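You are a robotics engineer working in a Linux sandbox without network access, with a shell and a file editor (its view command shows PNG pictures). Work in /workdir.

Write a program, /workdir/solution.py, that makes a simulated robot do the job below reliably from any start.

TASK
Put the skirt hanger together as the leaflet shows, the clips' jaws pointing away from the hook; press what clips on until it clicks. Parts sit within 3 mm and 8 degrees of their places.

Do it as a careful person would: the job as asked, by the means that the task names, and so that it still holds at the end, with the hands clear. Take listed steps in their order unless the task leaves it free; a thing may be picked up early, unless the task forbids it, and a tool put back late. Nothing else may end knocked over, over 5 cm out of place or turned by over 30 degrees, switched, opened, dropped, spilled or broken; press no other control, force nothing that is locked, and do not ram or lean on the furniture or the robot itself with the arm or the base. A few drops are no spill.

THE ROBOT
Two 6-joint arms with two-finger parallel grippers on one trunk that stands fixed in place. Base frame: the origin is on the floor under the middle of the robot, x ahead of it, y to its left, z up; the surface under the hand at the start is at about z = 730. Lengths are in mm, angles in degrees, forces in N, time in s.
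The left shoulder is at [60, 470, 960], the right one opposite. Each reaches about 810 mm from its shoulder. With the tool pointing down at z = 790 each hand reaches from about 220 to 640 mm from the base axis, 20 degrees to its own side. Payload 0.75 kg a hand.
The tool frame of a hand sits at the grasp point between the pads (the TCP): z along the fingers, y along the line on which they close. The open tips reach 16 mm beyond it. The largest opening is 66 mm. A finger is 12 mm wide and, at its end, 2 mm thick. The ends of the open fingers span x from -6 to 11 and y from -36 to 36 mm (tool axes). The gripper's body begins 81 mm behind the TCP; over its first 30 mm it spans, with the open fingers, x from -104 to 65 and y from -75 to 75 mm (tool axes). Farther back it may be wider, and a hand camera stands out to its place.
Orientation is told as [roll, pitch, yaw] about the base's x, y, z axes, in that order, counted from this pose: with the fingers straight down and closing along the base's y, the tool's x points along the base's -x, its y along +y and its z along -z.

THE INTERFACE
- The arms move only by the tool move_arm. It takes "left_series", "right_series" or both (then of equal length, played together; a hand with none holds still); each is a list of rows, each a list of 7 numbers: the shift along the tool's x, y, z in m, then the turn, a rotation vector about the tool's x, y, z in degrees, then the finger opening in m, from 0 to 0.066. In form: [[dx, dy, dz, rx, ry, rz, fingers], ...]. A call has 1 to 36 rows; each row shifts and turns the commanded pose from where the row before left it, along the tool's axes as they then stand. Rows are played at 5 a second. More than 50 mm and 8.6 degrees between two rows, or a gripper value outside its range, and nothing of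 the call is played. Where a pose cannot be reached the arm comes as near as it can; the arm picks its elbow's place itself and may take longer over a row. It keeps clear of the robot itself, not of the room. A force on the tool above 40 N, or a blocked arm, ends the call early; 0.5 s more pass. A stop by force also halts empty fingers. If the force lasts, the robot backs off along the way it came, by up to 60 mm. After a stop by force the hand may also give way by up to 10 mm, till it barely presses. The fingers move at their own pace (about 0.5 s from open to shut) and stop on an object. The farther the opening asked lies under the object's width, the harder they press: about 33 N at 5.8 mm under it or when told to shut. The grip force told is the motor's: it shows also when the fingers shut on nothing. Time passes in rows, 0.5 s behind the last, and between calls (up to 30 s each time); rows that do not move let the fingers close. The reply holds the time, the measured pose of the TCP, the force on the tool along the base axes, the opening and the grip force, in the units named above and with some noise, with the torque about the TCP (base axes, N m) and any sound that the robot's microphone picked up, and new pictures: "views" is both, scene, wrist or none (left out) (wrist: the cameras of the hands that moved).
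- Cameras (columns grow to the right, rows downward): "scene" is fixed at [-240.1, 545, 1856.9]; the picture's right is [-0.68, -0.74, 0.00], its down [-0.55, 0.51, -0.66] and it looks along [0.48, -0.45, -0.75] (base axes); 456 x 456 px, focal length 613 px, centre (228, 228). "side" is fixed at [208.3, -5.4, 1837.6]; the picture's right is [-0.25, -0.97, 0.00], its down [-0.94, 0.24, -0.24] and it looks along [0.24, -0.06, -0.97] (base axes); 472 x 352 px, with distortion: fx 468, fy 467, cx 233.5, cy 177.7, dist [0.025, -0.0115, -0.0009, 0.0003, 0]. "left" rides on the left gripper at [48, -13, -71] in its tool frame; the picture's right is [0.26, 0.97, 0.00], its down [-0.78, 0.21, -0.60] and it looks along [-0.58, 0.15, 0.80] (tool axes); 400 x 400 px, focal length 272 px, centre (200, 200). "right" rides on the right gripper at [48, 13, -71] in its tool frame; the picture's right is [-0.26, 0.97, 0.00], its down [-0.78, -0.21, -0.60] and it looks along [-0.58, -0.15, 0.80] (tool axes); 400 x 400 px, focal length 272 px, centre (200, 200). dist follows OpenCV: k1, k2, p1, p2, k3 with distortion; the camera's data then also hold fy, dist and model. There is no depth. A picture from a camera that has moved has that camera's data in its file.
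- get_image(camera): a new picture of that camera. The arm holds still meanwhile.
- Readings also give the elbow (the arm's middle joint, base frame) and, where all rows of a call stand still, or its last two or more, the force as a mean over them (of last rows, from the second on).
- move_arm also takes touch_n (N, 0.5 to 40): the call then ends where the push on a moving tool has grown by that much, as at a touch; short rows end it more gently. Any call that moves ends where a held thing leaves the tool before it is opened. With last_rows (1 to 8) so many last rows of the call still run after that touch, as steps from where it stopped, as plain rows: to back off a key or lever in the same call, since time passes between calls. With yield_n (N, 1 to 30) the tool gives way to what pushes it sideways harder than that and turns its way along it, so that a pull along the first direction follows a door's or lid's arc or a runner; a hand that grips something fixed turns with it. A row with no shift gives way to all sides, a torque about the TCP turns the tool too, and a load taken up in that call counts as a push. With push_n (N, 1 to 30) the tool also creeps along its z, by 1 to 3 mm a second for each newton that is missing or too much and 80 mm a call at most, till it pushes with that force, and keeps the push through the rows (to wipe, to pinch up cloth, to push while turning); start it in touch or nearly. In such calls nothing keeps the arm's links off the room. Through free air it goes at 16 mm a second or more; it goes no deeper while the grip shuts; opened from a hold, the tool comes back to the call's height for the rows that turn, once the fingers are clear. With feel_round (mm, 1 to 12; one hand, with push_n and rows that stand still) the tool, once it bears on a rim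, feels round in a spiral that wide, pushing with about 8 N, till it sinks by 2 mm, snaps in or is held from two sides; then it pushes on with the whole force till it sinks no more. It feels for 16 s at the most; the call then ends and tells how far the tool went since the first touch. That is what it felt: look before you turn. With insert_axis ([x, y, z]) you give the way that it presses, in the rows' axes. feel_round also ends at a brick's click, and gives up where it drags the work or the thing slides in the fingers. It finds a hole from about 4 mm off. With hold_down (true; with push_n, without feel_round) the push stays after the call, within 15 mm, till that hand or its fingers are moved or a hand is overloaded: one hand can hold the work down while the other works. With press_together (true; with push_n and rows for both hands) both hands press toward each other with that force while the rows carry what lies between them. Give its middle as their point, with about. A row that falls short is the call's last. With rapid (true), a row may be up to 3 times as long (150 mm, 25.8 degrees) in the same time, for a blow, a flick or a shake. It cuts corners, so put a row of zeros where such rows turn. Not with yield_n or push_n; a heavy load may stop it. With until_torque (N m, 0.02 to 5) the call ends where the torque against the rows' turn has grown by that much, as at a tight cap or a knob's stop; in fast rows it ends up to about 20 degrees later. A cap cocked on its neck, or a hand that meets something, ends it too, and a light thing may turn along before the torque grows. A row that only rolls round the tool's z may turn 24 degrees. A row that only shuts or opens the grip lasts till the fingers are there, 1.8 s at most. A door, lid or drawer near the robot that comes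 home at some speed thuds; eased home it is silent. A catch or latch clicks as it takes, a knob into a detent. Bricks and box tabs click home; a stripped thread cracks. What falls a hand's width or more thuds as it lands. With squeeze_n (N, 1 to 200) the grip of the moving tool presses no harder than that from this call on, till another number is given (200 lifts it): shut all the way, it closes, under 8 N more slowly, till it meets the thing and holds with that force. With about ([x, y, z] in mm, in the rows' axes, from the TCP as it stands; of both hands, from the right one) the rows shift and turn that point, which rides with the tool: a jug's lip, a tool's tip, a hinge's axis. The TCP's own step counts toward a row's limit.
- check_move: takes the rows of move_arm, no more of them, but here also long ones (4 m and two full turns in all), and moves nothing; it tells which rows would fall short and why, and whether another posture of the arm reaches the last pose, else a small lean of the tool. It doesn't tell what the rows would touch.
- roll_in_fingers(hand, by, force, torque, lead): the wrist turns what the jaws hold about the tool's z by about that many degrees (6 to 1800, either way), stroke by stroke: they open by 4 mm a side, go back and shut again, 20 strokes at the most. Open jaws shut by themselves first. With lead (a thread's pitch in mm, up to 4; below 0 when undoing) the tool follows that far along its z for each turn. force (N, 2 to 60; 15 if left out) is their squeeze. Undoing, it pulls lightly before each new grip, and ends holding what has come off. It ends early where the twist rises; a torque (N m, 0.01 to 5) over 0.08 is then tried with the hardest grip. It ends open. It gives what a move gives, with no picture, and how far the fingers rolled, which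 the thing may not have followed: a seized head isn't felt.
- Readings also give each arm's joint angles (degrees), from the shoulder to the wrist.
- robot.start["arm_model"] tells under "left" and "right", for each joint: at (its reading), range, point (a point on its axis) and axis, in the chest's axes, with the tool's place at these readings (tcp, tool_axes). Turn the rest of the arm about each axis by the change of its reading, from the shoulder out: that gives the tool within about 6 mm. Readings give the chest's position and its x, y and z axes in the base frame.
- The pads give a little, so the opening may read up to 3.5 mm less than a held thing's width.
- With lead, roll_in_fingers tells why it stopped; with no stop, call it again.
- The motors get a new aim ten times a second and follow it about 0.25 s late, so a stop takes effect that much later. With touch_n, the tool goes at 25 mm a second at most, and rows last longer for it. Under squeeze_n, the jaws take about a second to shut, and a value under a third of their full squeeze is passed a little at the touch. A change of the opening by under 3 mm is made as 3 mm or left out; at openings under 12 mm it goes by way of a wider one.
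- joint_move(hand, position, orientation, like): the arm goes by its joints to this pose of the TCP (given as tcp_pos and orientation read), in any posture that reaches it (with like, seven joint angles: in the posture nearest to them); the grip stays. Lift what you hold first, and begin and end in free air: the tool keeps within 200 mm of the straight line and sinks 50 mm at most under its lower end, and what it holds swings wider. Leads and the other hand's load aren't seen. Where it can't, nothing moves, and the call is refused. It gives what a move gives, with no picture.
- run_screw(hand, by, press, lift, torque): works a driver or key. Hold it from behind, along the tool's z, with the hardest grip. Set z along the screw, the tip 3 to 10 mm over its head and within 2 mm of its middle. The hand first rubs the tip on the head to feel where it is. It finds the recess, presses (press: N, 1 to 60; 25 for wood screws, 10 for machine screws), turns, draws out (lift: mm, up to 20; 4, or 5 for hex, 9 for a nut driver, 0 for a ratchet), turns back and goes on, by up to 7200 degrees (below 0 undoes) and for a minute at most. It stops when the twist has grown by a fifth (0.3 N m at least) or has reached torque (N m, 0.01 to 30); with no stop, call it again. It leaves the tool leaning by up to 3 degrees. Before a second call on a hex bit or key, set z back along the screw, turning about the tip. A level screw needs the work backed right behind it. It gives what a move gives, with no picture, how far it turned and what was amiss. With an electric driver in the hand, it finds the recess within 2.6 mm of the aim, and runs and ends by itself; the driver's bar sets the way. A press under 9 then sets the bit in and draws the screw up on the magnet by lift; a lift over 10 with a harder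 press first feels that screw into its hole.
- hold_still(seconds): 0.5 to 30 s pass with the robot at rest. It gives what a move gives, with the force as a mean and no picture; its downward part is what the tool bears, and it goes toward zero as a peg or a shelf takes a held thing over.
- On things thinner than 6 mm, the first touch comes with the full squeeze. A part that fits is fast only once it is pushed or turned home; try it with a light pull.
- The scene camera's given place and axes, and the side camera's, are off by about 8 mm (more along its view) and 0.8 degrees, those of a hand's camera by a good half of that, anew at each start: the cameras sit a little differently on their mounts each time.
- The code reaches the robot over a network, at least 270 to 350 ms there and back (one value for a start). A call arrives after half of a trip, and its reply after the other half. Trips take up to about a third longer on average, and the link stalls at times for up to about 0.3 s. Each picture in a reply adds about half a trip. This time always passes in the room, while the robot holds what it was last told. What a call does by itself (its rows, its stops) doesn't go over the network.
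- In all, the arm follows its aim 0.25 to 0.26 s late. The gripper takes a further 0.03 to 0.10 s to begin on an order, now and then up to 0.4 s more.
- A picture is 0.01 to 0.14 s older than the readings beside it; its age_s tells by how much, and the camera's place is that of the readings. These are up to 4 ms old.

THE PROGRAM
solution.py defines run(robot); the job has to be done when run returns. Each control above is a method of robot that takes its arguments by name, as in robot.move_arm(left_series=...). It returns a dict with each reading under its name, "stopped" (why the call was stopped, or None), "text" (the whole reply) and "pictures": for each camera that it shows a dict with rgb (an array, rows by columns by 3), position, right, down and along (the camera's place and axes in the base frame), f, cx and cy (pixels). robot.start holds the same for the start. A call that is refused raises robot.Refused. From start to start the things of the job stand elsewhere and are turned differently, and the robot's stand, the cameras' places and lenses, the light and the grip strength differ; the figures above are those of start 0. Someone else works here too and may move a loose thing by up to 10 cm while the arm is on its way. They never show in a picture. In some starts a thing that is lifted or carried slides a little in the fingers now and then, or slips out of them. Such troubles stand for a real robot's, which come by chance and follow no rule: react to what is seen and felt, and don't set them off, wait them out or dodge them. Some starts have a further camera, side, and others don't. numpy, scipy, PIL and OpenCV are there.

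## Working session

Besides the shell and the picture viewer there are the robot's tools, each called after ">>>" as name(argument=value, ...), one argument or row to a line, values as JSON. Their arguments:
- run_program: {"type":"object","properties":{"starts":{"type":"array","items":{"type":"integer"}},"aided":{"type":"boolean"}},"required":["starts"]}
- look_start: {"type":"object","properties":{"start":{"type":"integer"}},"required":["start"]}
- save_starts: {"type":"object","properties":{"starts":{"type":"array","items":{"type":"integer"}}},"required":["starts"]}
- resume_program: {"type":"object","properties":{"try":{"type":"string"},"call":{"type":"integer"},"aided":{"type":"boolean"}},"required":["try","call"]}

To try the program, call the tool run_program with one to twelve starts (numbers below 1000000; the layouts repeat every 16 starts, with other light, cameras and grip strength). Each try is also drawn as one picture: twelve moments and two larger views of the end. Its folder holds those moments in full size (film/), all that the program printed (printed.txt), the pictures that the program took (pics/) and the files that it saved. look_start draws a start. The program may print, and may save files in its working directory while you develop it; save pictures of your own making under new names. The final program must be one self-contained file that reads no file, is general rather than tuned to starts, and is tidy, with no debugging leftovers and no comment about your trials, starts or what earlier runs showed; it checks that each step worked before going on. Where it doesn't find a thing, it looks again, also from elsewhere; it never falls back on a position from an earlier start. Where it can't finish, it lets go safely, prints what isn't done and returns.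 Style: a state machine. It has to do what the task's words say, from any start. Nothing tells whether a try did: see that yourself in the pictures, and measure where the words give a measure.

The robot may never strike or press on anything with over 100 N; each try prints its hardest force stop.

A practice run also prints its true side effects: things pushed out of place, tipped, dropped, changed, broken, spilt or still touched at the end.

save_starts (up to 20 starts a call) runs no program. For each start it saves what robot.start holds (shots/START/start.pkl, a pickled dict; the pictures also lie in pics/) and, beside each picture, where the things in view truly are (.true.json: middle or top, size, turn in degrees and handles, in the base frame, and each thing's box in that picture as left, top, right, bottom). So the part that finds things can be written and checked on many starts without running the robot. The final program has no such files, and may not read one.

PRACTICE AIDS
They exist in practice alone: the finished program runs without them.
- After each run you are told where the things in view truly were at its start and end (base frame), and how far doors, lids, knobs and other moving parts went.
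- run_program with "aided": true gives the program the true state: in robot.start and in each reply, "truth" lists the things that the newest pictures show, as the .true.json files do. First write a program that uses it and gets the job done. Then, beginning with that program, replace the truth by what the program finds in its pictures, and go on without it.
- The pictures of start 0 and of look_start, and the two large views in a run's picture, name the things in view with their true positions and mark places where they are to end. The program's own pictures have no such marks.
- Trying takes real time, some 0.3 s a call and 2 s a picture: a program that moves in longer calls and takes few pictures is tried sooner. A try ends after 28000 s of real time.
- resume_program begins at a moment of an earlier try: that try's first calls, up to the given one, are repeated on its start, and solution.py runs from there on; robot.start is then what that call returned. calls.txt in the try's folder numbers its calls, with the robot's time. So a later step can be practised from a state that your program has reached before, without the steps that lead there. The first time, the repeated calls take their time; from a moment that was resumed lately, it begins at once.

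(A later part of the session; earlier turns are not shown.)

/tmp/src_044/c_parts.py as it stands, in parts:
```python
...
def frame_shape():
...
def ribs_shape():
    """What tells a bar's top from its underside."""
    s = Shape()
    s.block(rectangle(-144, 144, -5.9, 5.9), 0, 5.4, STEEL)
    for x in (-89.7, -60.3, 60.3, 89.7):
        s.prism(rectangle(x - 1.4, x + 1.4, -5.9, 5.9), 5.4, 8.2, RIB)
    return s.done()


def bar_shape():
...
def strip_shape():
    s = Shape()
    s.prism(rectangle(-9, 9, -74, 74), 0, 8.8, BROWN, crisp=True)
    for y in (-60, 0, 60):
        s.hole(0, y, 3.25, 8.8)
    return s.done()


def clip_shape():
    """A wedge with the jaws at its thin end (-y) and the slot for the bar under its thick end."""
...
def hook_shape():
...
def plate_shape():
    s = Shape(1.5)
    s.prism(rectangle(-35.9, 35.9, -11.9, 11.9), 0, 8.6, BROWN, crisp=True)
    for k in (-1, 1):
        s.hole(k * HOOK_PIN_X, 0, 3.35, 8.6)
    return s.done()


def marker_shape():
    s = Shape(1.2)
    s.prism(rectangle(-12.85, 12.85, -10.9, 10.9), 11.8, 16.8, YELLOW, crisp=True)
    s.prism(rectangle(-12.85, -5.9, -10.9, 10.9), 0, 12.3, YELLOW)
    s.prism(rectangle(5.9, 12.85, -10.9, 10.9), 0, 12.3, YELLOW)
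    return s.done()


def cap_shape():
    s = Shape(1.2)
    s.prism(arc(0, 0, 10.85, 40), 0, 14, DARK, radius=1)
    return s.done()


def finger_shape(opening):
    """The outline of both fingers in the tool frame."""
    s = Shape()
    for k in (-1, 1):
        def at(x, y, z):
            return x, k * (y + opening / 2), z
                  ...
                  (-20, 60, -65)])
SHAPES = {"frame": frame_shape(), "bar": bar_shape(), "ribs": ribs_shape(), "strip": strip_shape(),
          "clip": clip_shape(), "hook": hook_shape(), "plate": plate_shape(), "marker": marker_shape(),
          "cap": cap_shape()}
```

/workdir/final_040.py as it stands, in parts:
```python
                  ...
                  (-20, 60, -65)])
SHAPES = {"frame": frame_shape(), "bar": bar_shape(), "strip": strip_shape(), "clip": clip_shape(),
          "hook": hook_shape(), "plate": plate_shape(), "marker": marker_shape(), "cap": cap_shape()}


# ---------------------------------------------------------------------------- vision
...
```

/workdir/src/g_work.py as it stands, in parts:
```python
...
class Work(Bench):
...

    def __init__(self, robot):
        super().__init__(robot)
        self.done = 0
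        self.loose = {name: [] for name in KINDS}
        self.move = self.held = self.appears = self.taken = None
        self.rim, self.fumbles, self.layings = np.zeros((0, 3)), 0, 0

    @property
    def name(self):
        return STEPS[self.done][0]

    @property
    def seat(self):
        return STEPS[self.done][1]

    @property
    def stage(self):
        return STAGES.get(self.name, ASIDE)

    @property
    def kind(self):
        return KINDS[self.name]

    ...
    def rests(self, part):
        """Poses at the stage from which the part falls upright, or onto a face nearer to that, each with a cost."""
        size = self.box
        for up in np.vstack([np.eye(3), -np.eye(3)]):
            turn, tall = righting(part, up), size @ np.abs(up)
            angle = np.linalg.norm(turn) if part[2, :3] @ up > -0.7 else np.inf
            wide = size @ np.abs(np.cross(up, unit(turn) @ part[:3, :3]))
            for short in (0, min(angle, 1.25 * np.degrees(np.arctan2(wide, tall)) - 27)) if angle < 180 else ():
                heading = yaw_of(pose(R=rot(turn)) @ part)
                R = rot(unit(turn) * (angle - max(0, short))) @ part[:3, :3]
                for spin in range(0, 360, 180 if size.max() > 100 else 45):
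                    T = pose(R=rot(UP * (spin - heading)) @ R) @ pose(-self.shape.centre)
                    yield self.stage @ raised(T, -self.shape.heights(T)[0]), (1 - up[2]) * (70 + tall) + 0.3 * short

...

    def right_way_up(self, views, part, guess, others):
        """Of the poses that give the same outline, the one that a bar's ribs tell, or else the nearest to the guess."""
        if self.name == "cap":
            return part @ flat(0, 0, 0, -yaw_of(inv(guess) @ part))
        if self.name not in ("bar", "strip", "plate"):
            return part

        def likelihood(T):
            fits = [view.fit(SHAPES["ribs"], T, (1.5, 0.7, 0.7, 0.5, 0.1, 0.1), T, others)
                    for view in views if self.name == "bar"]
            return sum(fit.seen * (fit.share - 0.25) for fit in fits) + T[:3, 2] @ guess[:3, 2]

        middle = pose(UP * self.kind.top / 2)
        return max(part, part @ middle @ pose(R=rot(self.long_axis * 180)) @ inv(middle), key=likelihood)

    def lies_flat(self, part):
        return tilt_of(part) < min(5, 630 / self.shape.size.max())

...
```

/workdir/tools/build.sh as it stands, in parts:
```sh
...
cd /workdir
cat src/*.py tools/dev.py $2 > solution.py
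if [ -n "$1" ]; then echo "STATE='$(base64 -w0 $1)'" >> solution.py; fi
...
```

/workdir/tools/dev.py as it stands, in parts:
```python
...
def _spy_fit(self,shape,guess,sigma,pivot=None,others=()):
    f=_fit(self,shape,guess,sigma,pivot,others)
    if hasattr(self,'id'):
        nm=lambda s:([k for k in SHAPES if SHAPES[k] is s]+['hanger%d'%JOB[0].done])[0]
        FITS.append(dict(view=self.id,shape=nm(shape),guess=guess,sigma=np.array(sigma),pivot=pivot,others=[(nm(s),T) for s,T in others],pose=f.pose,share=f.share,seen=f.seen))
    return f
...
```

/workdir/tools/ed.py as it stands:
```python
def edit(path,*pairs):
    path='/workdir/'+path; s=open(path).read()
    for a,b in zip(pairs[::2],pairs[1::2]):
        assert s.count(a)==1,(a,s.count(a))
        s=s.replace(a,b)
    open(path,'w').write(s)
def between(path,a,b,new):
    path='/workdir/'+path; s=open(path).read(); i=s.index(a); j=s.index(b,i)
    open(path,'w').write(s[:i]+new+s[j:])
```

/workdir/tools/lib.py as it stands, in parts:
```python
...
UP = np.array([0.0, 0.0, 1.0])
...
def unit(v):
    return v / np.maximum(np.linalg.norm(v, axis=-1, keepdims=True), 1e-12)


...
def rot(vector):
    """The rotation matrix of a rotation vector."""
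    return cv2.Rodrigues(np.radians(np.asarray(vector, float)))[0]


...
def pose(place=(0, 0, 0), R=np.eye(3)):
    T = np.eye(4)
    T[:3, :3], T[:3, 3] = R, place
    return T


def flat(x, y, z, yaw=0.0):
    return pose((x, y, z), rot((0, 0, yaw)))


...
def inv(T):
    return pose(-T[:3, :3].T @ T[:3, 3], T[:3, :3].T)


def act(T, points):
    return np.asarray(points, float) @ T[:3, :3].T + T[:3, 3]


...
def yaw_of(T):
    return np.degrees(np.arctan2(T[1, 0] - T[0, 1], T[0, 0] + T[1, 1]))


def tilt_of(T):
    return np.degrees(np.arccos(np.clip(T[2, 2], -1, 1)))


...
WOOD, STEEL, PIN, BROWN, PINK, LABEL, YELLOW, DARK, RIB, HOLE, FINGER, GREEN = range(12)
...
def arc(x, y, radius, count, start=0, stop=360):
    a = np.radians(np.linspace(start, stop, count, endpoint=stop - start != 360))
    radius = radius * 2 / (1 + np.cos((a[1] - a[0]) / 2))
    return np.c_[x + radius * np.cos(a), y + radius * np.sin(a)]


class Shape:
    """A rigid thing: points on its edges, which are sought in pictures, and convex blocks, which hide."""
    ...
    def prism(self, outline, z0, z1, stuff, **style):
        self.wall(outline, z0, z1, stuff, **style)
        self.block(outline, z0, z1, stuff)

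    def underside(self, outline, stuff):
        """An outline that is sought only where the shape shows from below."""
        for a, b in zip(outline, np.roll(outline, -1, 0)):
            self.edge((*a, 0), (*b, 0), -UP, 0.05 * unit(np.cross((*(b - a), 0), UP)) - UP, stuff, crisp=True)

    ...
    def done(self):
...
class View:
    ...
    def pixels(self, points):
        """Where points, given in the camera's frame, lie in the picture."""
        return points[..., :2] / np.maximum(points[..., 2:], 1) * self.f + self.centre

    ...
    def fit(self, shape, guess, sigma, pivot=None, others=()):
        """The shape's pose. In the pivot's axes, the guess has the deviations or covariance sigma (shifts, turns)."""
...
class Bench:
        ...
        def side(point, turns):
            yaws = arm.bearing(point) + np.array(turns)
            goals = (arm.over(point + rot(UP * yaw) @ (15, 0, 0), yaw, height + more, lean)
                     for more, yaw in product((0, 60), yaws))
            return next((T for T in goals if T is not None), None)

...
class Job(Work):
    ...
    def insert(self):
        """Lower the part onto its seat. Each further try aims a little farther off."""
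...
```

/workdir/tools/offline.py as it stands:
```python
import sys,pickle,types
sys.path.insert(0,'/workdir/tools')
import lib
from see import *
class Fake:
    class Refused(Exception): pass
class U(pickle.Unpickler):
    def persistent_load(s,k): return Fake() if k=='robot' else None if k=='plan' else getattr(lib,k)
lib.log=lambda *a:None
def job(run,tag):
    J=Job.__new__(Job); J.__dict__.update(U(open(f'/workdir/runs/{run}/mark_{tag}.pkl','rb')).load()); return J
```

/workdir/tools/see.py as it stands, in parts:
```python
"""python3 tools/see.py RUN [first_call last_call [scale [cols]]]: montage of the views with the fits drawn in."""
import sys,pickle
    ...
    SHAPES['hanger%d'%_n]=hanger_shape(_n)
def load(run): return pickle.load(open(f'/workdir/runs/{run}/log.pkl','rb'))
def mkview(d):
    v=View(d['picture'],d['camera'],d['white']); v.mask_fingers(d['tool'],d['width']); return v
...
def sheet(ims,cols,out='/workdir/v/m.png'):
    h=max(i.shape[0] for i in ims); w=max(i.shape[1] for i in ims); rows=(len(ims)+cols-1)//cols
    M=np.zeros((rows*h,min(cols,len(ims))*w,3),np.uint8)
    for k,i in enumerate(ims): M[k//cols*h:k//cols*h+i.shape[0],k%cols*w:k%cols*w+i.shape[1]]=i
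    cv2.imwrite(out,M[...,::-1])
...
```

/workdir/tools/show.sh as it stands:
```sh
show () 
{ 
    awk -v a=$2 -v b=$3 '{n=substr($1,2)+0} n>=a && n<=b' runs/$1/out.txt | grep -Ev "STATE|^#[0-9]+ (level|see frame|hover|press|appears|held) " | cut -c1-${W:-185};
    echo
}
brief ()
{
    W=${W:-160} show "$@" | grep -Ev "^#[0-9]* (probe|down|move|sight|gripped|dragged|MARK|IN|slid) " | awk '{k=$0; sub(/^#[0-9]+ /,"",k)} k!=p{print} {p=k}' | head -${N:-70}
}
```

>>> run_program(
  starts=[172,173,174,175,176,177],
  aided=true,
)

```text
start 172: the program ran to its end; ended at 2375 s after 1127 calls; force stops 0; side effects: none; picture: runs/045_start172/film.png
truly, at the start (base frame, mm): hanger frame middle [435.0, -35.0, 741.0], turned -147.0 degrees; clip bar middle [450.0, 180.0, 748.0], turned 0.0 degrees; clip bar middle [450.0, 223.0, 748.0], turned 0.0 degrees; clip bar middle [450.0, 266.0, 748.0], turned 0.0 degrees; side strip middle [450.0, 310.0, 747.0], turned -90.0 degrees; side strip middle [450.0, 356.0, 747.0], turned -90.0 degrees; skirt clip middle [335.0, -321.0, 745.0], turned -86.0 degrees; skirt clip middle [335.0, -394.0, 745.0], turned -95.0 degrees; skirt clip middle [335.0, -470.0, 745.0], turned -88.0 degrees; skirt clip middle [414.0, -301.0, 745.0], turned -109.0 degrees; skirt clip middle [438.0, -383.0, 745.0], turned 66.0 degrees; skirt clip middle [413.0, -470.0, 745.0], turned -88.0 degrees; hanger hook middle [534.0, -340.0, 746.0], turned -90.0 degrees; head plate middle [472.0, -455.0, 739.0], turned -90.0 degrees; size marker middle [523.0, -455.0, 743.0], turned -90.0 degrees; corner cap middle [550.0, -412.0, 742.0], turned 99.0 degrees
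truly, at the end (base frame, mm): hanger frame middle [388.0, -96.0, 741.0], turned -90.0 degrees; clip bar middle [423.0, -96.0, 743.0], turned -90.0 degrees; clip bar middle [363.0, -96.0, 743.0], turned -90.0 degrees; clip bar middle [304.0, -96.0, 743.0], turned -90.0 degrees; side strip middle [363.0, -231.0, 749.0], turned 90.0 degrees; side strip middle [364.0, 39.0, 749.0], turned -90.0 degrees; skirt clip middle [413.0, -171.0, 743.0], turned -90.0 degrees; skirt clip middle [353.0, -171.0, 743.0], turned -91.0 degrees; skirt clip middle [293.0, -21.0, 743.0], turned -90.0 degrees; skirt clip middle [413.0, -21.0, 743.0], turned -90.0 degrees; skirt clip middle [353.0, -21.0, 743.0], turned -89.0 degrees; skirt clip middle [293.0, -171.0, 743.0], turned -90.0 degrees; hanger hook middle [518.0, -96.0, 742.0], turned -90.0 degrees; head plate middle [473.0, -96.0, 751.0], turned -90.0 degrees; size marker middle [501.0, -96.0, 744.0], turned -90.0 degrees; corner cap middle [451.0, 83.0, 741.0], turned -149.0 degrees
Not done: cap, cap

start 173: the program ran to its end; ended at 2098 s after 858 calls; force stops 1, the hardest at 42 N; side effects: none; picture: runs/045_start173/film.png
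truly, at the start (base frame, mm): hanger frame middle [457.0, -85.0, 741.0], turned -13.0 degrees; clip bar middle [450.0, 180.0, 748.0], turned 0.0 degrees; clip bar middle [450.0, 223.0, 748.0], turned 0.0 degrees; clip bar middle [450.0, 266.0, 748.0], turned 0.0 degrees; side strip middle [450.0, 310.0, 747.0], turned -90.0 degrees; side strip middle [450.0, 356.0, 747.0], turned -90.0 degrees; skirt clip middle [340.0, -318.0, 745.0], turned -89.0 degrees; skirt clip middle [337.0, -391.0, 745.0], turned -98.0 degrees; skirt clip middle [333.0, -467.0, 745.0], turned -91.0 degrees; skirt clip middle [405.0, -336.0, 745.0], turned -144.0 degrees; skirt clip middle [415.0, -395.0, 745.0], turned -98.0 degrees; skirt clip middle [411.0, -471.0, 745.0], turned -91.0 degrees; hanger hook middle [539.0, -346.0, 746.0], turned -93.0 degrees; head plate middle [471.0, -458.0, 739.0], turned -93.0 degrees; size marker middle [522.0, -461.0, 743.0], turned -93.0 degrees; corner cap middle [590.0, -427.0, 742.0], turned -13.0 degrees
truly, at the end (base frame, mm): hanger frame middle [389.0, -81.0, 741.0], turned -89.0 degrees; clip bar middle [425.0, -80.0, 743.0], turned -89.0 degrees; clip bar middle [364.0, -81.0, 743.0], turned -89.0 degrees; clip bar middle [304.0, -83.0, 743.0], turned -89.0 degrees; side strip middle [365.0, 31.0, 748.0], turned 91.0 degrees; side strip middle [450.0, 356.0, 747.0], turned -90.0 degrees; skirt clip middle [340.0, -318.0, 745.0], turned -89.0 degrees; skirt clip middle [337.0, -391.0, 745.0], turned -98.0 degrees; skirt clip middle [333.0, -467.0, 745.0], turned -91.0 degrees; skirt clip middle [405.0, -336.0, 745.0], turned -144.0 degrees; skirt clip middle [415.0, -395.0, 745.0], turned -98.0 degrees; skirt clip middle [411.0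, -471.0, 745.0], turned -91.0 degrees; hanger hook middle [539.0, -346.0, 746.0], turned -93.0 degrees; head plate middle [471.0, -458.0, 739.0], turned -93.0 degrees; size marker middle [522.0, -461.0, 743.0], turned -93.0 degrees; corner cap middle [590.0, -427.0, 742.0], turned -13.0 degrees
Not done: strip, strip, clip, clip, clip, clip, clip, clip, hook, plate, marker, cap, cap

start 174: the program ran to its end; ended at 1564 s after 639 calls; force stops 0; side effects: none; picture: runs/045_start174/film.png
truly, at the start (base frame, mm): hanger frame middle [412.0, -111.0, 741.0], turned -98.0 degrees; clip bar middle [450.0, 130.0, 748.0], turned 0.0 degrees; clip bar middle [450.0, 173.0, 748.0], turned 0.0 degrees; clip bar middle [450.0, 216.0, 748.0], turned 0.0 degrees; side strip middle [450.0, 260.0, 747.0], turned -90.0 degrees; side strip middle [450.0, 306.0, 747.0], turned -90.0 degrees; skirt clip middle [335.0, -371.0, 745.0], turned -86.0 degrees; skirt clip middle [335.0, -444.0, 745.0], turned -95.0 degrees; skirt clip middle [335.0, -520.0, 745.0], turned -88.0 degrees; skirt clip middle [413.0, -371.0, 745.0], turned -86.0 degrees; skirt clip middle [413.0, -444.0, 745.0], turned -95.0 degrees; skirt clip middle [413.0, -520.0, 745.0], turned -88.0 degrees; hanger hook middle [534.0, -390.0, 746.0], turned -90.0 degrees; head plate middle [472.0, -505.0, 739.0], turned -90.0 degrees; size marker middle [523.0, -505.0, 743.0], turned -90.0 degrees; corner cap middle [579.0, -511.0, 742.0], turned -86.0 degrees
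truly, at the end (base frame, mm): hanger frame middle [374.0, -106.0, 741.0], turned -89.0 degrees; clip bar middle [410.0, -106.0, 743.0], turned 91.0 degrees; clip bar middle [350.0, -107.0, 743.0], turned -89.0 degrees; clip bar middle [290.0, -108.0, 743.0], turned -89.0 degrees; side strip middle [351.0, -242.0, 749.0], turned -89.0 degrees; side strip middle [348.0, 28.0, 749.0], turned -89.0 degrees; skirt clip middle [399.0, -31.0, 743.0], turned -89.0 degrees; skirt clip middle [339.0, -32.0, 743.0], turned -89.0 degrees; skirt clip middle [279.0, -32.0, 743.0], turned -90.0 degrees; skirt clip middle [401.0, -181.0, 743.0], turned -90.0 degrees; skirt clip middle [341.0, -182.0, 743.0], turned -90.0 degrees; skirt clip middle [281.0, -182.0, 743.0], turned -89.0 degrees; hanger hook middle [504.0, -105.0, 742.0], turned -89.0 degrees; head plate middle [460.0, -106.0, 751.0], turned 91.0 degrees; size marker middle [488.0, -105.0, 744.0], turned -89.0 degrees; corner cap middle [458.0, 29.0, 745.0], turned -26.0 degrees
The hanger is assembled.

start 175: the program ran to its end; ended at 2333 s after 769 calls; force stops 0; side effects: none; picture: runs/045_start175/film.png
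truly, at the start (base frame, mm): hanger frame middle [411.0, -73.0, 741.0], turned -91.0 degrees; clip bar middle [450.0, 180.0, 748.0], turned 0.0 degrees; clip bar middle [450.0, 223.0, 748.0], turned 0.0 degrees; clip bar middle [450.0, 266.0, 748.0], turned 0.0 degrees; side strip middle [450.0, 310.0, 747.0], turned -90.0 degrees; side strip middle [450.0, 356.0, 747.0], turned -90.0 degrees; skirt clip middle [335.0, -321.0, 745.0], turned -86.0 degrees; skirt clip middle [335.0, -394.0, 745.0], turned -95.0 degrees; skirt clip middle [335.0, -470.0, 745.0], turned -88.0 degrees; skirt clip middle [413.0, -321.0, 745.0], turned -86.0 degrees; skirt clip middle [413.0, -394.0, 745.0], turned -95.0 degrees; skirt clip middle [413.0, -470.0, 745.0], turned -88.0 degrees; hanger hook middle [534.0, -340.0, 746.0], turned -90.0 degrees; head plate middle [472.0, -455.0, 739.0], turned -90.0 degrees; size marker middle [523.0, -455.0, 743.0], turned -90.0 degrees; corner cap middle [575.0, -425.0, 742.0], turned 0.0 degrees
truly, at the end (base frame, mm): hanger frame middle [371.0, -95.0, 741.0], turned -89.0 degrees; clip bar middle [406.0, -94.0, 743.0], turned -89.0 degrees; clip bar middle [347.0, -95.0, 743.0], turned -89.0 degrees; clip bar middle [286.0, -96.0, 743.0], turned -89.0 degrees; side strip middle [349.0, -230.0, 749.0], turned -89.0 degrees; side strip middle [344.0, 40.0, 749.0], turned -89.0 degrees; skirt clip middle [395.0, -19.0, 743.0], turned -90.0 degrees; skirt clip middle [335.0, -394.0, 745.0], turned -95.0 degrees; skirt clip middle [335.0, -470.0, 745.0], turned -88.0 degrees; skirt clip middle [525.0, -175.0, 736.0], turned 172.0 degrees; skirt clip middle [413.0, -394.0, 745.0], turned -95.0 degrees; skirt clip middle [413.0, -470.0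, 745.0], turned -88.0 degrees; hanger hook middle [534.0, -340.0, 746.0], turned -90.0 degrees; head plate middle [472.0, -455.0, 739.0], turned -90.0 degrees; size marker middle [523.0, -455.0, 743.0], turned -90.0 degrees; corner cap middle [575.0, -425.0, 742.0], turned 0.0 degrees
Not done: clip, clip, clip, clip, clip, hook, plate, marker, cap, cap

start 176: the program ran to its end; ended at 2508 s after 1135 calls; force stops 0; side effects: none; picture: runs/045_start176/film.png
truly, at the start (base frame, mm): hanger frame middle [410.0, -50.0, 741.0], turned -90.0 degrees; clip bar middle [450.0, 180.0, 748.0], turned 0.0 degrees; clip bar middle [450.0, 223.0, 748.0], turned 0.0 degrees; clip bar middle [450.0, 266.0, 748.0], turned 0.0 degrees; side strip middle [450.0, 310.0, 747.0], turned -90.0 degrees; side strip middle [450.0, 356.0, 747.0], turned -90.0 degrees; skirt clip middle [335.0, -321.0, 745.0], turned -86.0 degrees; skirt clip middle [335.0, -394.0, 745.0], turned -95.0 degrees; skirt clip middle [335.0, -470.0, 745.0], turned -88.0 degrees; skirt clip middle [413.0, -321.0, 745.0], turned -86.0 degrees; skirt clip middle [413.0, -394.0, 745.0], turned -95.0 degrees; skirt clip middle [413.0, -470.0, 745.0], turned -88.0 degrees; hanger hook middle [534.0, -340.0, 746.0], turned -90.0 degrees; head plate middle [472.0, -455.0, 739.0], turned -90.0 degrees; size marker middle [523.0, -455.0, 743.0], turned -90.0 degrees; corner cap middle [575.0, -425.0, 742.0], turned 0.0 degrees
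truly, at the end (base frame, mm): hanger frame middle [391.0, -92.0, 741.0], turned -87.0 degrees; clip bar middle [427.0, -89.0, 743.0], turned -87.0 degrees; clip bar middle [367.0, -93.0, 743.0], turned -87.0 degrees; clip bar middle [307.0, -96.0, 743.0], turned -87.0 degrees; side strip middle [373.0, -228.0, 749.0], turned 93.0 degrees; side strip middle [360.0, 42.0, 749.0], turned -87.0 degrees; skirt clip middle [300.0, -171.0, 743.0], turned -88.0 degrees; skirt clip middle [293.0, -21.0, 743.0], turned -87.0 degrees; skirt clip middle [360.0, -168.0, 743.0], turned -88.0 degrees; skirt clip middle [413.0, -15.0, 743.0], turned -87.0 degrees; skirt clip middle [420.0, -165.0, 743.0], turned -88.0 degrees; skirt clip middle [353.0, -18.0, 743.0], turned -88.0 degrees; hanger hook middle [521.0, -86.0, 742.0], turned -88.0 degrees; head plate middle [476.0, -87.0, 751.0], turned -87.0 degrees; size marker middle [504.0, -86.0, 744.0], turned -88.0 degrees; corner cap middle [470.0, 48.0, 745.0], turned -103.0 degrees
Not done: cap

start 177: the program ran to its end; ended at 1791 s after 711 calls; force stops 0; side effects: none; picture: runs/045_start177/film.png
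truly, at the start (base frame, mm): hanger frame middle [434.0, -60.0, 741.0], turned -20.0 degrees; clip bar middle [450.0, 180.0, 748.0], turned 0.0 degrees; clip bar middle [450.0, 223.0, 748.0], turned 0.0 degrees; clip bar middle [450.0, 266.0, 748.0], turned 0.0 degrees; side strip middle [450.0, 310.0, 747.0], turned -90.0 degrees; side strip middle [450.0, 356.0, 747.0], turned -90.0 degrees; skirt clip middle [334.0, -331.0, 745.0], turned -82.0 degrees; skirt clip middle [339.0, -404.0, 745.0], turned -91.0 degrees; skirt clip middle [344.0, -480.0, 745.0], turned -84.0 degrees; skirt clip middle [412.0, -325.0, 745.0], turned -82.0 degrees; skirt clip middle [405.0, -414.0, 745.0], turned -96.0 degrees; skirt clip middle [422.0, -475.0, 745.0], turned -84.0 degrees; hanger hook middle [534.0, -336.0, 746.0], turned -86.0 degrees; head plate middle [480.0, -455.0, 739.0], turned -86.0 degrees; size marker middle [531.0, -452.0, 743.0], turned -86.0 degrees; corner cap middle [580.0, -419.0, 742.0], turned 4.0 degrees
truly, at the end (base frame, mm): hanger frame middle [388.0, -86.0, 741.0], turned -89.0 degrees; clip bar middle [424.0, -86.0, 743.0], turned -89.0 degrees; clip bar middle [364.0, -87.0, 743.0], turned -89.0 degrees; clip bar middle [304.0, -87.0, 743.0], turned 90.0 degrees; side strip middle [365.0, -221.0, 749.0], turned -90.0 degrees; side strip middle [362.0, 49.0, 749.0], turned -89.0 degrees; skirt clip middle [355.0, -161.0, 743.0], turned -90.0 degrees; skirt clip middle [415.0, -161.0, 743.0], turned -90.0 degrees; skirt clip middle [295.0, -162.0, 743.0], turned -89.0 degrees; skirt clip middle [413.0, -11.0, 743.0], turned -89.0 degrees; skirt clip middle [293.0, -12.0, 743.0], turned -90.0 degrees; skirt clip middle [353.0, -11.0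, 743.0], turned -90.0 degrees; hanger hook middle [518.0, -84.0, 742.0], turned -89.0 degrees; head plate middle [474.0, -85.0, 751.0], turned 90.0 degrees; size marker middle [502.0, -85.0, 744.0], turned -89.0 degrees; corner cap middle [472.0, 50.0, 745.0], turned 95.0 degrees
The hanger is assembled.
```

```bash
cd /workdir; python3 tools/sum.py 045 | cut -c1-1300
```

```text
045_start172 re:63 1:58[TESTD@96 SETBA@98 DROPP@99 ph*2] 2:41[t1] 3:24 4:94[TESTD@195 SETBA@197 DROPP@198 s TESTD@226 SETBA@228 DROPP@229 s WIDTH@242 s] 5:30[t1] 6:21 7:20 8:86[TESTD@364 SETBA@366 DROPP@367 s RESCU@376 TESTD@387 SETBA@389 DROPP@390 s RESCU@399] 9:21 10:24 11:19 12:21 13:25 14:86[TESTD@558 SETBA@560 DROPP@561 s RESCU@570 TESTD@578 SETBA@580 DROPP@581 s RESCU@594] || TESTD@643 SETBA@645 DROPP@646 s aside TESTD@743 SETBA@745 DROPP@746 s RESCU@755 aside aside aside aside STOP@1124 #1127 END 14 t= 2375.0 cpu 95
045_start173 re:64 1:36 2:66[TESTD@124 SETBA@126 DROPP@127 s t1] 3:43[TESTD@176 SETBA@178 DROPP@179 s] || TESTD@220 SETBA@222 DROPP@223 s TESTD@255 SETBA@257 DROPP@258 s RESCU@267 STOP@350 SETBA@351 aside SETBA@433 s SETBA@454 s RESCU@462 SETBA@493 s SETBA@514 s RESCU@522 SETBA@551 s SETBA@572 s RESCU@580 SETBA@610 s SETBA@631 s RESCU@639 SETBA@669 s SETBA@690 s RESCU@698 SETBA@727 s SETBA@748 s RESCU@756 SETBA@791 s SETBA@812 s RESCU@820 SETBA@849 s #858 END 3 t= 2097.6 cpu 71
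045_start174 re:61 1:67[TESTD@71 SETBA@73 DROPP@74 s RESCU@83] 2:36 3:75[t4] 4:44[t1] 5:38[TESTD@293 SETBA@295 DROPP@296 s] 6:54[TESTD@332 SETBA@334 DROPP@335 s RESCU@342] 7:18 8:18 9:19 10:30 11:21 12:35[TESTD@491 SETBA@493 DROPP@494 s] 13:41[TESTD@527 SETBA@529 DROPP@530 s] 14:38[TESTD@565 SETBA@567 DROPP@568 s] 15:19 16:24 ||  #639 END 16 t= 1564.3 cpu 75
045_start175 re:59 1:36 2:39[TESTD@105 SETBA@107 DROPP@108 s] 3:45[TESTD@148 SETBA@150 DROPP@151 s] 4:35 5:41[TESTD@224 SETBA@226 DROPP@227 s] 6:27[t1] || TESTD@291 SETBA@293 DROPP@294 s RESCU@303 TESTD@312 SETBA@314 DROPP@315 s RESCU@324 RESCU@343 SETBA@356 s RESCU@366 RESCU@382 SETBA@393 s RESCU@403 SETBA@414 s RESCU@423 RESCU@443 RESCU@466 RESCU@481 RESCU@501 SETBA@511 s RESCU@520 RESCU@536 RESCU@554 RESCU@577 RESCU@593 RESCU@611 RESCU@627 SETBA@639 s RESCU@649 RESCU@666 RESCU@683 SETBA@691 s RESCU@701 RESCU@719 RESCU@741 SETBA@749 s RESCU@760 #769 END 6 t= 2332.5 cpu 206
045_start176 re:79[SETBA@47 ff] 1:78[t5] 2:34 3:24 4:62[TESTD@225 SETBA@227 DROPP@228 s] 5:36[TESTD@287 SETBA@289 DROPP@290 s] 6:24 7:19 8:51[TESTD@366 SETBA@368 DROPP@369 s*2] 9:18 10:35 11:19 12:19 13:37[TESTD@507 SETBA@509 DROPP@510 s] 14:50[t2] 15:84[TESTD@594 SETBA@596 DROPP@597 s RESCU@608 aside RESCU@628] || TESTD@679 SETBA@681 DROPP@682 s RESCU@691 aside aside aside aside aside STOP@1132 #1135 END 15 t= 2507.6 cpu 97
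045_start177 re:63 1:66[TESTD@73 SETBA@75 DROPP@76 s SETBA@93 s] 2:45[t1] 3:62[TESTD@184 SETBA@186 DROPP@187 s RESCU@196] 4:61[TESTD@248 SETBA@250 DROPP@251 s] 5:33[t1] 6:20 7:19 8:17 9:18 10:37[TESTD@412 SETBA@414 DROPP@415 s] 11:21 12:56[TESTD@471 SETBA@473 DROPP@474 s RESCU@483] 13:21 14:77[TESTD@548 SETBA@550 DROPP@551 s RESCU@560 RESCU@577 t1] 15:24 16:70[TESTD@649 SETBA@651 DROPP@652 s RESCU@661 t2] ||  #711 END 16 t= 1790.7 cpu 126
```

```bash
cd /workdir; . tools/show.sh; N=60 W=170 brief 045_start172 640 800; echo; N=36 W=170 brief 045_start176 676 745
```

```text
#643 TESTDROP cap (530.1 -311.3 779.6 y-11.2 t26.3)
#645 SETBACK carry:2135
#646 DROPPED (530.2 -310.3 781.1 y-11.2 t26.7)
#651 found [(0.87, '(516.0 -292.0 738.0 y0.0 t0.0)'), (0.51, '(326.0 -6.0 738.0 y0.0 t0.0)'), (0.38, '(384.0 -56.0 738.0 y20.0 t0.0)')]
#652 inspect 0.95 63.44 (516.5 -290.5 735.6 y60.0 t0.1) true(520 -293 735 y-81 t180)
#655 at [-0.36  0.39 -1.65 -0.08  0.1  -0.28] [0.8 0.  2.3] 36.7
#656 grip 20.7 [-0.3 -0.6  3.1]
#743 TESTDROP cap (514.4 -77.0 783.6 y26.9 t32.5)
#745 SETBACK carry:2135
#746 DROPPED (515.2 -76.9 783.6 y26.8 t32.7)
#751 found [(0.75, '(496.0 -64.0 738.0 y20.0 t0.0)'), (0.63, '(382.0 8.0 738.0 y0.0 t0.0)'), (0.56, '(442.0 10.0 738.0 y10.0 t0.0)')]
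#752 inspect 0.64 51.14 (504.2 -57.0 731.3 y80.0 t0.2) true(508 -60 726 y157 t85)
#755 study 3 0.85 40.85 (505.7 -50.7 740.2 y20.0 t96.7) true(508 -60 726 y157 t85)
#755 RESCUE ('right', 63, '(504.2 -59.4 759.4 y80.2 t160.0)', np.float64(21.73349856143823), '(81.5 144.5 7.6 y135.0 t44.5)', '(74.6 137.6 26.3 y-135.0 t147.8)')
#761 at [-0.86 -1.32 -0.86  0.05 -0.31 -0.02] [-6.6 -4.9  3.1] 28.73
#762 grip 19.6 [-6.8 -4.7  2.3]
#767 laid [ 1.7   0.75  0.2  -0.05  0.05  0.41]
#770 inspect 0.99 66.37 (526.9 -169.1 730.3 y45.1 t0.2) true(530 -172 730 y-75 t180)
#771 inspect 0.98 66.1 (526.9 -169.3 730.3 y45.0 t0.2) true(530 -172 730 y-75 t180)
#775 at [-0.67  1.68  0.34 -0.06  0.12 -0.25] [-5.6 -2.5  2.8] 36.7
#776 grip 20.5 [-4.6 -3.4  2.5]


#679 TESTDROP cap (573.0 -377.2 780.2 y97.9 t47.0)
#681 SETBACK carry:2135
#682 DROPPED (572.8 -376.3 781.1 y98.1 t46.9)
#687 found [(0.63, '(594.0 -362.0 738.0 y0.0 t0.0)'), (0.59, '(492.0 -126.0 738.0 y0.0 t0.0)'), (0.46, '(432.0 -58.0 738.0 y0.0 t0.0)')]
#688 inspect 0.35 57.5 (592.3 -360.3 739.6 y0.0 t0.1) true(469 42 738 y-106 t0)
#691 study 3 0.96 48.38 (591.1 -355.7 747.0 y-0.0 t90.0) true(469 42 738 y-106 t0)
#691 RESCUE ('right', 29, '(594.3 -371.3 760.6 y-78.3 t160.0)', np.float64(21.73349856143823), '(81.5 144.5 7.6 y135.0 t44.5)', '(82.6 145.6 28.5 y45.0 t154.5)')
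#695 at [ 0.   -0.18 -0.29  0.04 -0.13  0.03] [-8.7 -0.5  2.8] 36.73
#696 grip 20.5 [-9.6 -1.4  1.9]
#701 laid [ 4.53  0.82  1.79 -0.16 -0.56  0.57]
#704 inspect 0.72 58.67 (523.8 -165.9 732.4 y45.6 t0.2) true(469 42 738 y-106 t0)
#705 inspect 0.69 60.51 (523.7 -165.7 732.6 y45.5 t0.3) true(469 42 738 y-106 t0)
#710 at [ 0.62  0.27 -0.53  0.01  0.07  0.02] [-0.2  0.   2.2] 36.7
#711 grip 20.5 [-1.6 -0.3  3.7]
```

```bash
cd /workdir; cat > tools/_m.py <<'E'
from offline import *
ims=[]
for run,ns in (('045_start172',(652,770,771)),('045_start176',(704,705)),('045_start177',None),('044_start165',None),('044_start170',None),('044_start161',None),('044_start168',None)):
    calls,_,V,F=load(run)
    fs={}
    for f in F:
        d=V[f['view']]
        if f['shape']=='cap' and d['width']>60 and (ns is None or d['n'] in ns) and f['share']>fs.get(d['n'],{'share':0.6})['share']: fs[d['n']]=f
    for n,f in list(fs.items())[:3 if ns else 2]:
        d=V[f['view']]; v=mkview(d); u,w=v.pixels(act(inv(v.camera)@f['pose'],(0,0,10))).round().astype(int)
        im=np.pad(d['picture']['rgb'],((50,50),(50,50),(0,0)))[w+10:w+90,u+10:u+90]
        im=cv2.resize((255*(im/255.)**0.55).astype(np.uint8),None,fx=2.5,fy=2.5,interpolation=cv2.INTER_CUBIC)
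        cv2.putText(im,'%s #%d'%(run[9:],n),(2,12),0,0.42,(255,255,0),1,cv2.LINE_AA); ims.append(im)
sheet(ims,5)
E
python3 tools/_m.py
```

```text
(no output)
```

View /workdir/v/m.png

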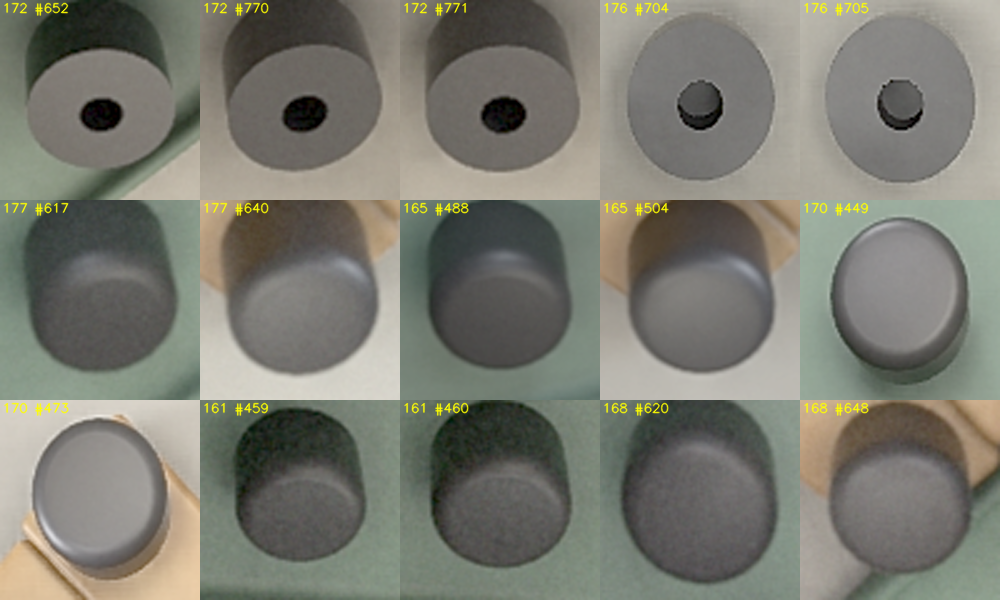

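```bash
cd /workdir; . tools/show.sh; N=64 W=200 brief 045_start175 290 450 | grep -v found; 
```

```text
#291 TESTDROP clip (405.0 -221.2 776.1 y-88.1 t26.3)
#293 SETBACK carry:2135
#294 DROPPED (404.8 -220.8 776.1 y-88.0 t26.3)
#300 inspect 0.3 153.45 (431.1 -206.0 739.0 y61.7 t0.1) true(424 -195 730 y1 t104)
#303 study 3 0.74 102.5 (422.0 -211.0 755.9 y-93.0 t105.8) true(424 -195 730 y1 t104)
#303 RESCUE ('right', 31, '(430.6 -204.2 759.0 y153.2 t164.2)', np.float64(17.5), '(92.0 144.0 17.2 y0.0 t56.3)', '(90.0 149.9 26.7 y-113.8 t146.3)')
#307 at [-0.65 -0.04 -0.22 -0.17 -0.21  0.1 ] [0.6 0.8 2.5] 34.4
#308 grip 15.4 [-1.1 -0.7  4.5]
#312 TESTDROP clip (438.0 -212.7 803.6 y-96.4 t72.5)
#314 SETBACK carry:2135
#315 DROPPED (438.8 -212.6 803.9 y-96.4 t72.1)
#321 inspect 0.42 165.69 (450.8 -192.0 737.8 y-112.0 t0.2) true(450 -185 729 y70 t168)
#324 study 3 0.81 95.27 (450.4 -192.7 754.1 y62.5 t168.3) true(450 -185 729 y70 t168)
#324 RESCUE ('right', 129, '(450.4 -190.9 761.8 y-50.7 t157.0)', np.float64(47.0), '(83.8 140.1 18.3 y-99.9 t122.8)', '(84.3 134.6 23.9 y-106.7 t141.9)')
#330 at [ 0.88 -0.9  -0.6   0.2   0.11 -0.06] [-4.4 -3.1  2.3] 63.41
#331 grip 46.9 [-5.  -3.5  3.2]
#337 laid [ 0.19 -0.74 -0.58  0.1   0.26 -0.01]
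#343 study 3 0.91 90.94 (527.6 -180.2 744.4 y4.9 t168.6) true(525 -173 721 y11 t168)
#343 RESCUE ('right', 128, '(518.7 -181.6 749.5 y131.0 t157.1)', np.float64(47.0), '(91.4 143.3 18.2 y144.6 t122.6)', '(91.1 144.0 28.6 y151.9 t142.9)')
#356 SETBACK pick:1784 descend:877
#363 inspect 0.41 161.28 (526.1 -183.0 733.3 y10.4 t0.2) true(525 -173 721 y11 t168)
#366 study 3 0.95 92.66 (525.9 -180.1 746.1 y12.9 t169.6) true(525 -173 721 y11 t168)
#366 RESCUE ('right', 131, '(517.2 -181.7 751.2 y135.9 t157.6)', np.float64(47.0), '(91.5 143.2 18.1 y143.3 t121.7)', '(91.3 143.5 28.4 y149.2 t141.3)')
#370 at [-0.08  0.69 -0.42  0.17  0.2  -0.16] [-0.9 -0.2  4.2] 63.26
#371 grip 46.9 [1.5 1.1 3.8]
#376 laid [-2.59  0.61  1.34 -0.14 -0.33 -0.04]
#382 study 3 0.93 90.18 (534.2 -180.2 746.4 y-139.7 t167.4) true(530 -170 721 y-142 t168)
#382 RESCUE ('right', 123, '(528.5 -183.9 748.2 y73.1 t140.3)', np.float64(47.0), '(78.6 143.4 18.6 y-146.1 t123.6)', '(80.3 145.0 25.2 y-176.1 t160.8)')
#393 SETBACK pick:1784 descend:877
#400 inspect 0.45 155.96 (532.1 -180.4 734.4 y36.9 t0.1) true(530 -170 721 y-142 t168)
#403 study 3 0.9 94.27 (535.3 -183.0 747.1 y-133.9 t167.6) true(530 -170 721 y-142 t168)
#403 RESCUE ('right', 123, '(527.5 -187.8 746.7 y-79.0 t156.6)', np.float64(47.0), '(83.8 140.2 18.5 y-100.8 t123.4)', '(83.6 145.9 25.7 y70.6 t144.0)')
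#414 SETBACK pick:1784 descend:877
#420 inspect 0.48 162.49 (532.3 -180.7 733.2 y36.8 t0.1) true(530 -170 721 y-142 t168)
#423 study 3 0.88 93.01 (533.6 -181.3 746.0 y-135.8 t168.6) true(530 -170 721 y-142 t168)
#423 RESCUE ('right', 129, '(528.5 -185.9 753.4 y69.7 t140.6)', np.float64(47.0), '(78.6 143.3 18.2 y-144.5 t122.5)', '(76.8 141.6 28.0 y-169.8 t160.4)')
#431 at [-1.52 -0.52 -0.9   0.05 -0.27 -0.62] [-4.9 -2.8  5.5] 63.38
#432 grip 47.1 [-2.9 -1.2  3.9]
#438 laid [ 1.49  1.21 -1.55 -0.35  0.18 -0.1 ]
#443 study 3 0.92 94.97 (524.1 -185.1 746.3 y-45.0 t167.5) true(521 -178 721 y-34 t168)
#443 RESCUE ('right', 129, '(513.3 -178.1 749.1 y110.5 t140.3)', np.float64(47.0), '(92.8 149.2 18.6 y-169.1 t123.4)', '(87.7 150.0 30.6 y-138.0 t161.5)')
```

```bash
cd /workdir; . tools/show.sh; N=80 W=200 brief 045_start173 254 470 | grep -v found | grep -v "^#[0-9]* at " | head -60
```

```text
#255 TESTDROP strip (357.6 -125.5 773.9 y-14.7 t4.3)
#257 SETBACK carry:2135
#258 DROPPED (356.1 -126.8 774.8 y-14.7 t4.3)
#264 inspect 0.54 216.58 (359.7 -128.5 741.1 y157.2 t0.3) true(366 -119 730 y-28 t163)
#267 study 3 0.96 280.92 (359.3 -124.7 746.3 y153.1 t16.7) true(366 -119 730 y-28 t163)
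#267 RESCUE ('right', 3, '(364.7 -122.4 762.5 y-118.1 t167.3)', np.float64(18.0), '(-111.0 -24.0 13.0 y-180.0 t0.0)', '(-111.0 -22.6 30.2 y90.0 t169.0)')
#273 grip 16.7 [-3.3 -3.5  3.1]
#278 laid [ 0.48 -1.54  2.29 -0.01 -0.04 -0.04]
#281 inspect 0.82 235.18 (356.0 20.6 746.3 y-90.0 t0.7) true(360 25 744 y-90 t180)
#286 grip 16.7 [-4.3 -6.9  1.9]
#350      t=857.4 move_arm STOP stopped in row 5 (right hand): the force on the tool passed its limit at 42 N (the readings are from after the stop); the commanded pose is now the measured one {}
#351 SETBACK press:1902 press_on:1936 bear_down:896 play:819 send:833
#417 laid [-3.62  1.74  9.93  0.67  0.66  0.02]
#420 inspect 0.84 216.17 (357.0 25.8 744.9 y90.7 t0.4) true(364 32 744 y-89 t180)
#433 SETBACK pick:1784 descend:877
#441 inspect 0.86 237.88 (360.0 27.6 745.4 y-89.1 t1.0) true(364 32 744 y-89 t180)
#454 SETBACK pick:1784 descend:877
#462 inspect 0.93 221.73 (356.7 26.9 746.2 y90.8 t0.0) true(364 32 744 y-89 t180)
#462 RESCUE ('left', 0, '(360.9 26.8 762.5 y-179.2 t180.0)', np.float64(18.0), '(-111.0 -24.0 13.0 y0.0 t0.0)', '(-111.0 -27.8 29.8 y-90.0 t180.0)')
```

```bash
cd /workdir; python3 - <<'E'
import sys; sys.path.insert(0,'tools')
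from ed import *
edit('src/c_parts.py','''def cap_shape():
    s = Shape(1.2)
    s.prism(arc(0, 0, 10.85, 40), 0, 14, DARK, radius=1)
    return s.done()
''','''def cap_shape():
    s = Shape(1.2)
    s.prism(arc(0, 0, 10.85, 40), 0, 14, DARK, radius=1)
    return s.done()


def bore_shape():
    s = Shape(1.2)
    s.underside(arc(0, 0, 3, 20)[::-1], HOLE)
    return s.done()
''','''    """What tells a bar's top from its underside."""
''','','''SHAPES = {"frame": frame_shape(), "bar": bar_shape(), "ribs": ribs_shape(), "strip": strip_shape(),
          "clip": clip_shape(), "hook": hook_shape(), "plate": plate_shape(), "marker": marker_shape(),
          "cap": cap_shape()}
''','''SHAPES = {"frame": frame_shape(), "bar": bar_shape(), "strip": strip_shape(), "clip": clip_shape(),
          "hook": hook_shape(), "plate": plate_shape(), "marker": marker_shape(), "cap": cap_shape()}
MARKS = {"bar": ribs_shape(), "cap": bore_shape()}  # what tells a part's top from its underside
''')
between('src/g_work.py','    def right_way_up(','    def lies_flat(','''    def right_way_up(self, views, part, guess, others):
        """Of the poses that give the same outline, the one that the part's marks tell, or the nearest to the guess."""
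        def likelihood(T):
            fits = [view.fit(MARKS[self.name], T, (1.5, 0.7, 0.7, 0.5, 0.1, 0.1), T, others)
                    for view in views if self.name in MARKS]
            return sum(fit.seen * (fit.share - 0.25) for fit in fits if fit.seen > 6) + T[:3, 2] @ guess[:3, 2]

        if self.name in ("bar", "strip", "plate", "cap"):
            part = max(part, part @ self.over, key=likelihood)
        return part @ flat(0, 0, 0, -yaw_of(inv(guess) @ part)) if self.name == "cap" else part

''')
edit('src/g_work.py','''    @property
    def arm(self):''','''    @property
    def over(self):
        """The half turn that lays the part on its other side."""
        return pose(UP * self.kind.top, rot(self.long_axis * 180))

    @property
    def arm(self):''',
'wide = size @ np.abs(np.cross(up, unit(turn) @ part[:3, :3]))','wide = size[np.abs(np.cross(up, turn @ part[:3, :3])).argmax()]')
edit('tools/dev.py',"nm=lambda s:([k for k in SHAPES if SHAPES[k] is s]+['hanger%d'%JOB[0].done])[0]","nm=lambda s:([k for k in SHAPES if SHAPES[k] is s]+['mark'+k for k in MARKS if MARKS[k] is s]+['hanger%d'%JOB[0].done])[0]")
edit('tools/see.py',"def load(run)","SHAPES.update({'mark'+k:s for k,s in MARKS.items()},ribs=MARKS['bar'])\ndef load(run)")
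E
tools/build.sh; cat > tools/_m.py <<'E'
from offline import *
import glob
for run in ['045_start172','045_start176','045_start177']+[r.split('/')[-1] for r in sorted(glob.glob('/workdir/runs/044*'))]:
    calls,_,V,F=load(run)
    fs={}
    for f in F:
        d=V[f['view']]
        if f['shape']=='cap' and d['width']>60 and f['share']>fs.get(d['n'],{'share':0.6})['share']: fs[d['n']]=f
    o=[]
    for n,f in list(fs.items())[:9]:
        d=V[f['view']]; v=mkview(d); r=[]
        for T in (f['pose'],f['pose']@pose(UP*14,rot((180,0,0)))):
            g=v.fit(MARKS['cap'],T,(1.5,.7,.7,.5,.1,.1),T)
            if g.seen>0: r.append('%.0f:%.2f'%(g.seen,g.share))
        o.append('#%d t%d %s'%(n,tilt_of(f['pose']),'/'.join(r)))
    print(run,' | '.join(o))
E
python3 tools/_m.py
```

```text
045_start172 #635 t0 16:0.00 | #652 t0 15:0.94 | #752 t0 14:0.21 | #755 t83 12:0.69 | #754 t96 9:0.97 | #753 t95 9:0.48 | #770 t0 16:0.75 | #771 t0 16:0.77 | #867 t0 16:0.73
045_start176 #586 t0 17:0.00 | #606 t88 10:0.95 | #607 t87 9:0.85 | #608 t91 9:1.00 | #626 t89 10:0.83 | #627 t89 9:0.97 | #628 t89 10:0.00 | #646 t0 17:0.00 | #647 t0 16:0.00
045_start177 #617 t0 15:0.00 | #640 t0 16:0.00 | #641 t0 18:0.00 | #658 t0 17:0.22 | #659 t23 12:0.27 | #660 t22 13:0.00 | #661 t27 14:0.00 | #675 t0 17:0.00 | #710 t0 18:0.00
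044_start160 #526 t0 14:0.00 | #548 t0 14:0.00 | #549 t0 18:0.00 | #574 t0 17:0.00
044_start161 #459 t0 14:0.00 | #460 t0 15:0.00 | #476 t0 15:0.00 | #477 t0 15:0.02 | #478 t0 16:0.00 | #505 t0 16:0.00
044_start162 #431 t0 14:0.00 | #432 t0 15:0.00 | #451 t0 15:0.00 | #452 t0 15:0.01 | #453 t0 16:0.01 | #471 t0 17:0.00
044_start163 #441 t0 19:0.00 | #458 t0 19:0.00 | #460 t0 9:0.00 | #461 t0 14:0.00 | #462 t0 13:0.00 | #463 t0 14:0.00 | #464 t0 21:0.00 | #484 t0 21:0.00
044_start164 #408 t0 18:0.00 | #429 t0 19:0.00 | #430 t0 20:0.00 | #448 t0 20:0.00
044_start165 #488 t0 15:0.00 | #504 t0 16:0.00 | #505 t0 17:0.00 | #533 t0 17:0.00
044_start166 #433 t0 17:0.00 | #469 t0 18:0.00 | #470 t0 19:0.00 | #486 t0 19:0.00
044_start167 #464 t0 15:0.00 | #482 t0 16:0.00 | #483 t0 15:0.00 | #484 t0 16:0.00 | #511 t0 17:0.00
044_start168 #620 t0 18:0.00 | #648 t0 16:0.00 | #649 t0 19:0.00 | #671 t0 18:0.00
044_start169 #401 t0 13:0.00 | #402 t0 14:0.00 | #417 t0 14:0.00 | #418 t0 16:0.00 | #434 t0 16:0.00
044_start170 #449 t0 17:0.00 | #473 t0 17:0.00 | #475 t0 17:0.00 | #476 t0 19:0.00 | #491 t0 19:0.00 | #507 t0 18:0.00
044_start171 #433 t0 15:0.00 | #459 t0 15:0.00 | #460 t0 16:0.00 | #461 t0 17:0.00 | #477 t0 16:0.00
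```

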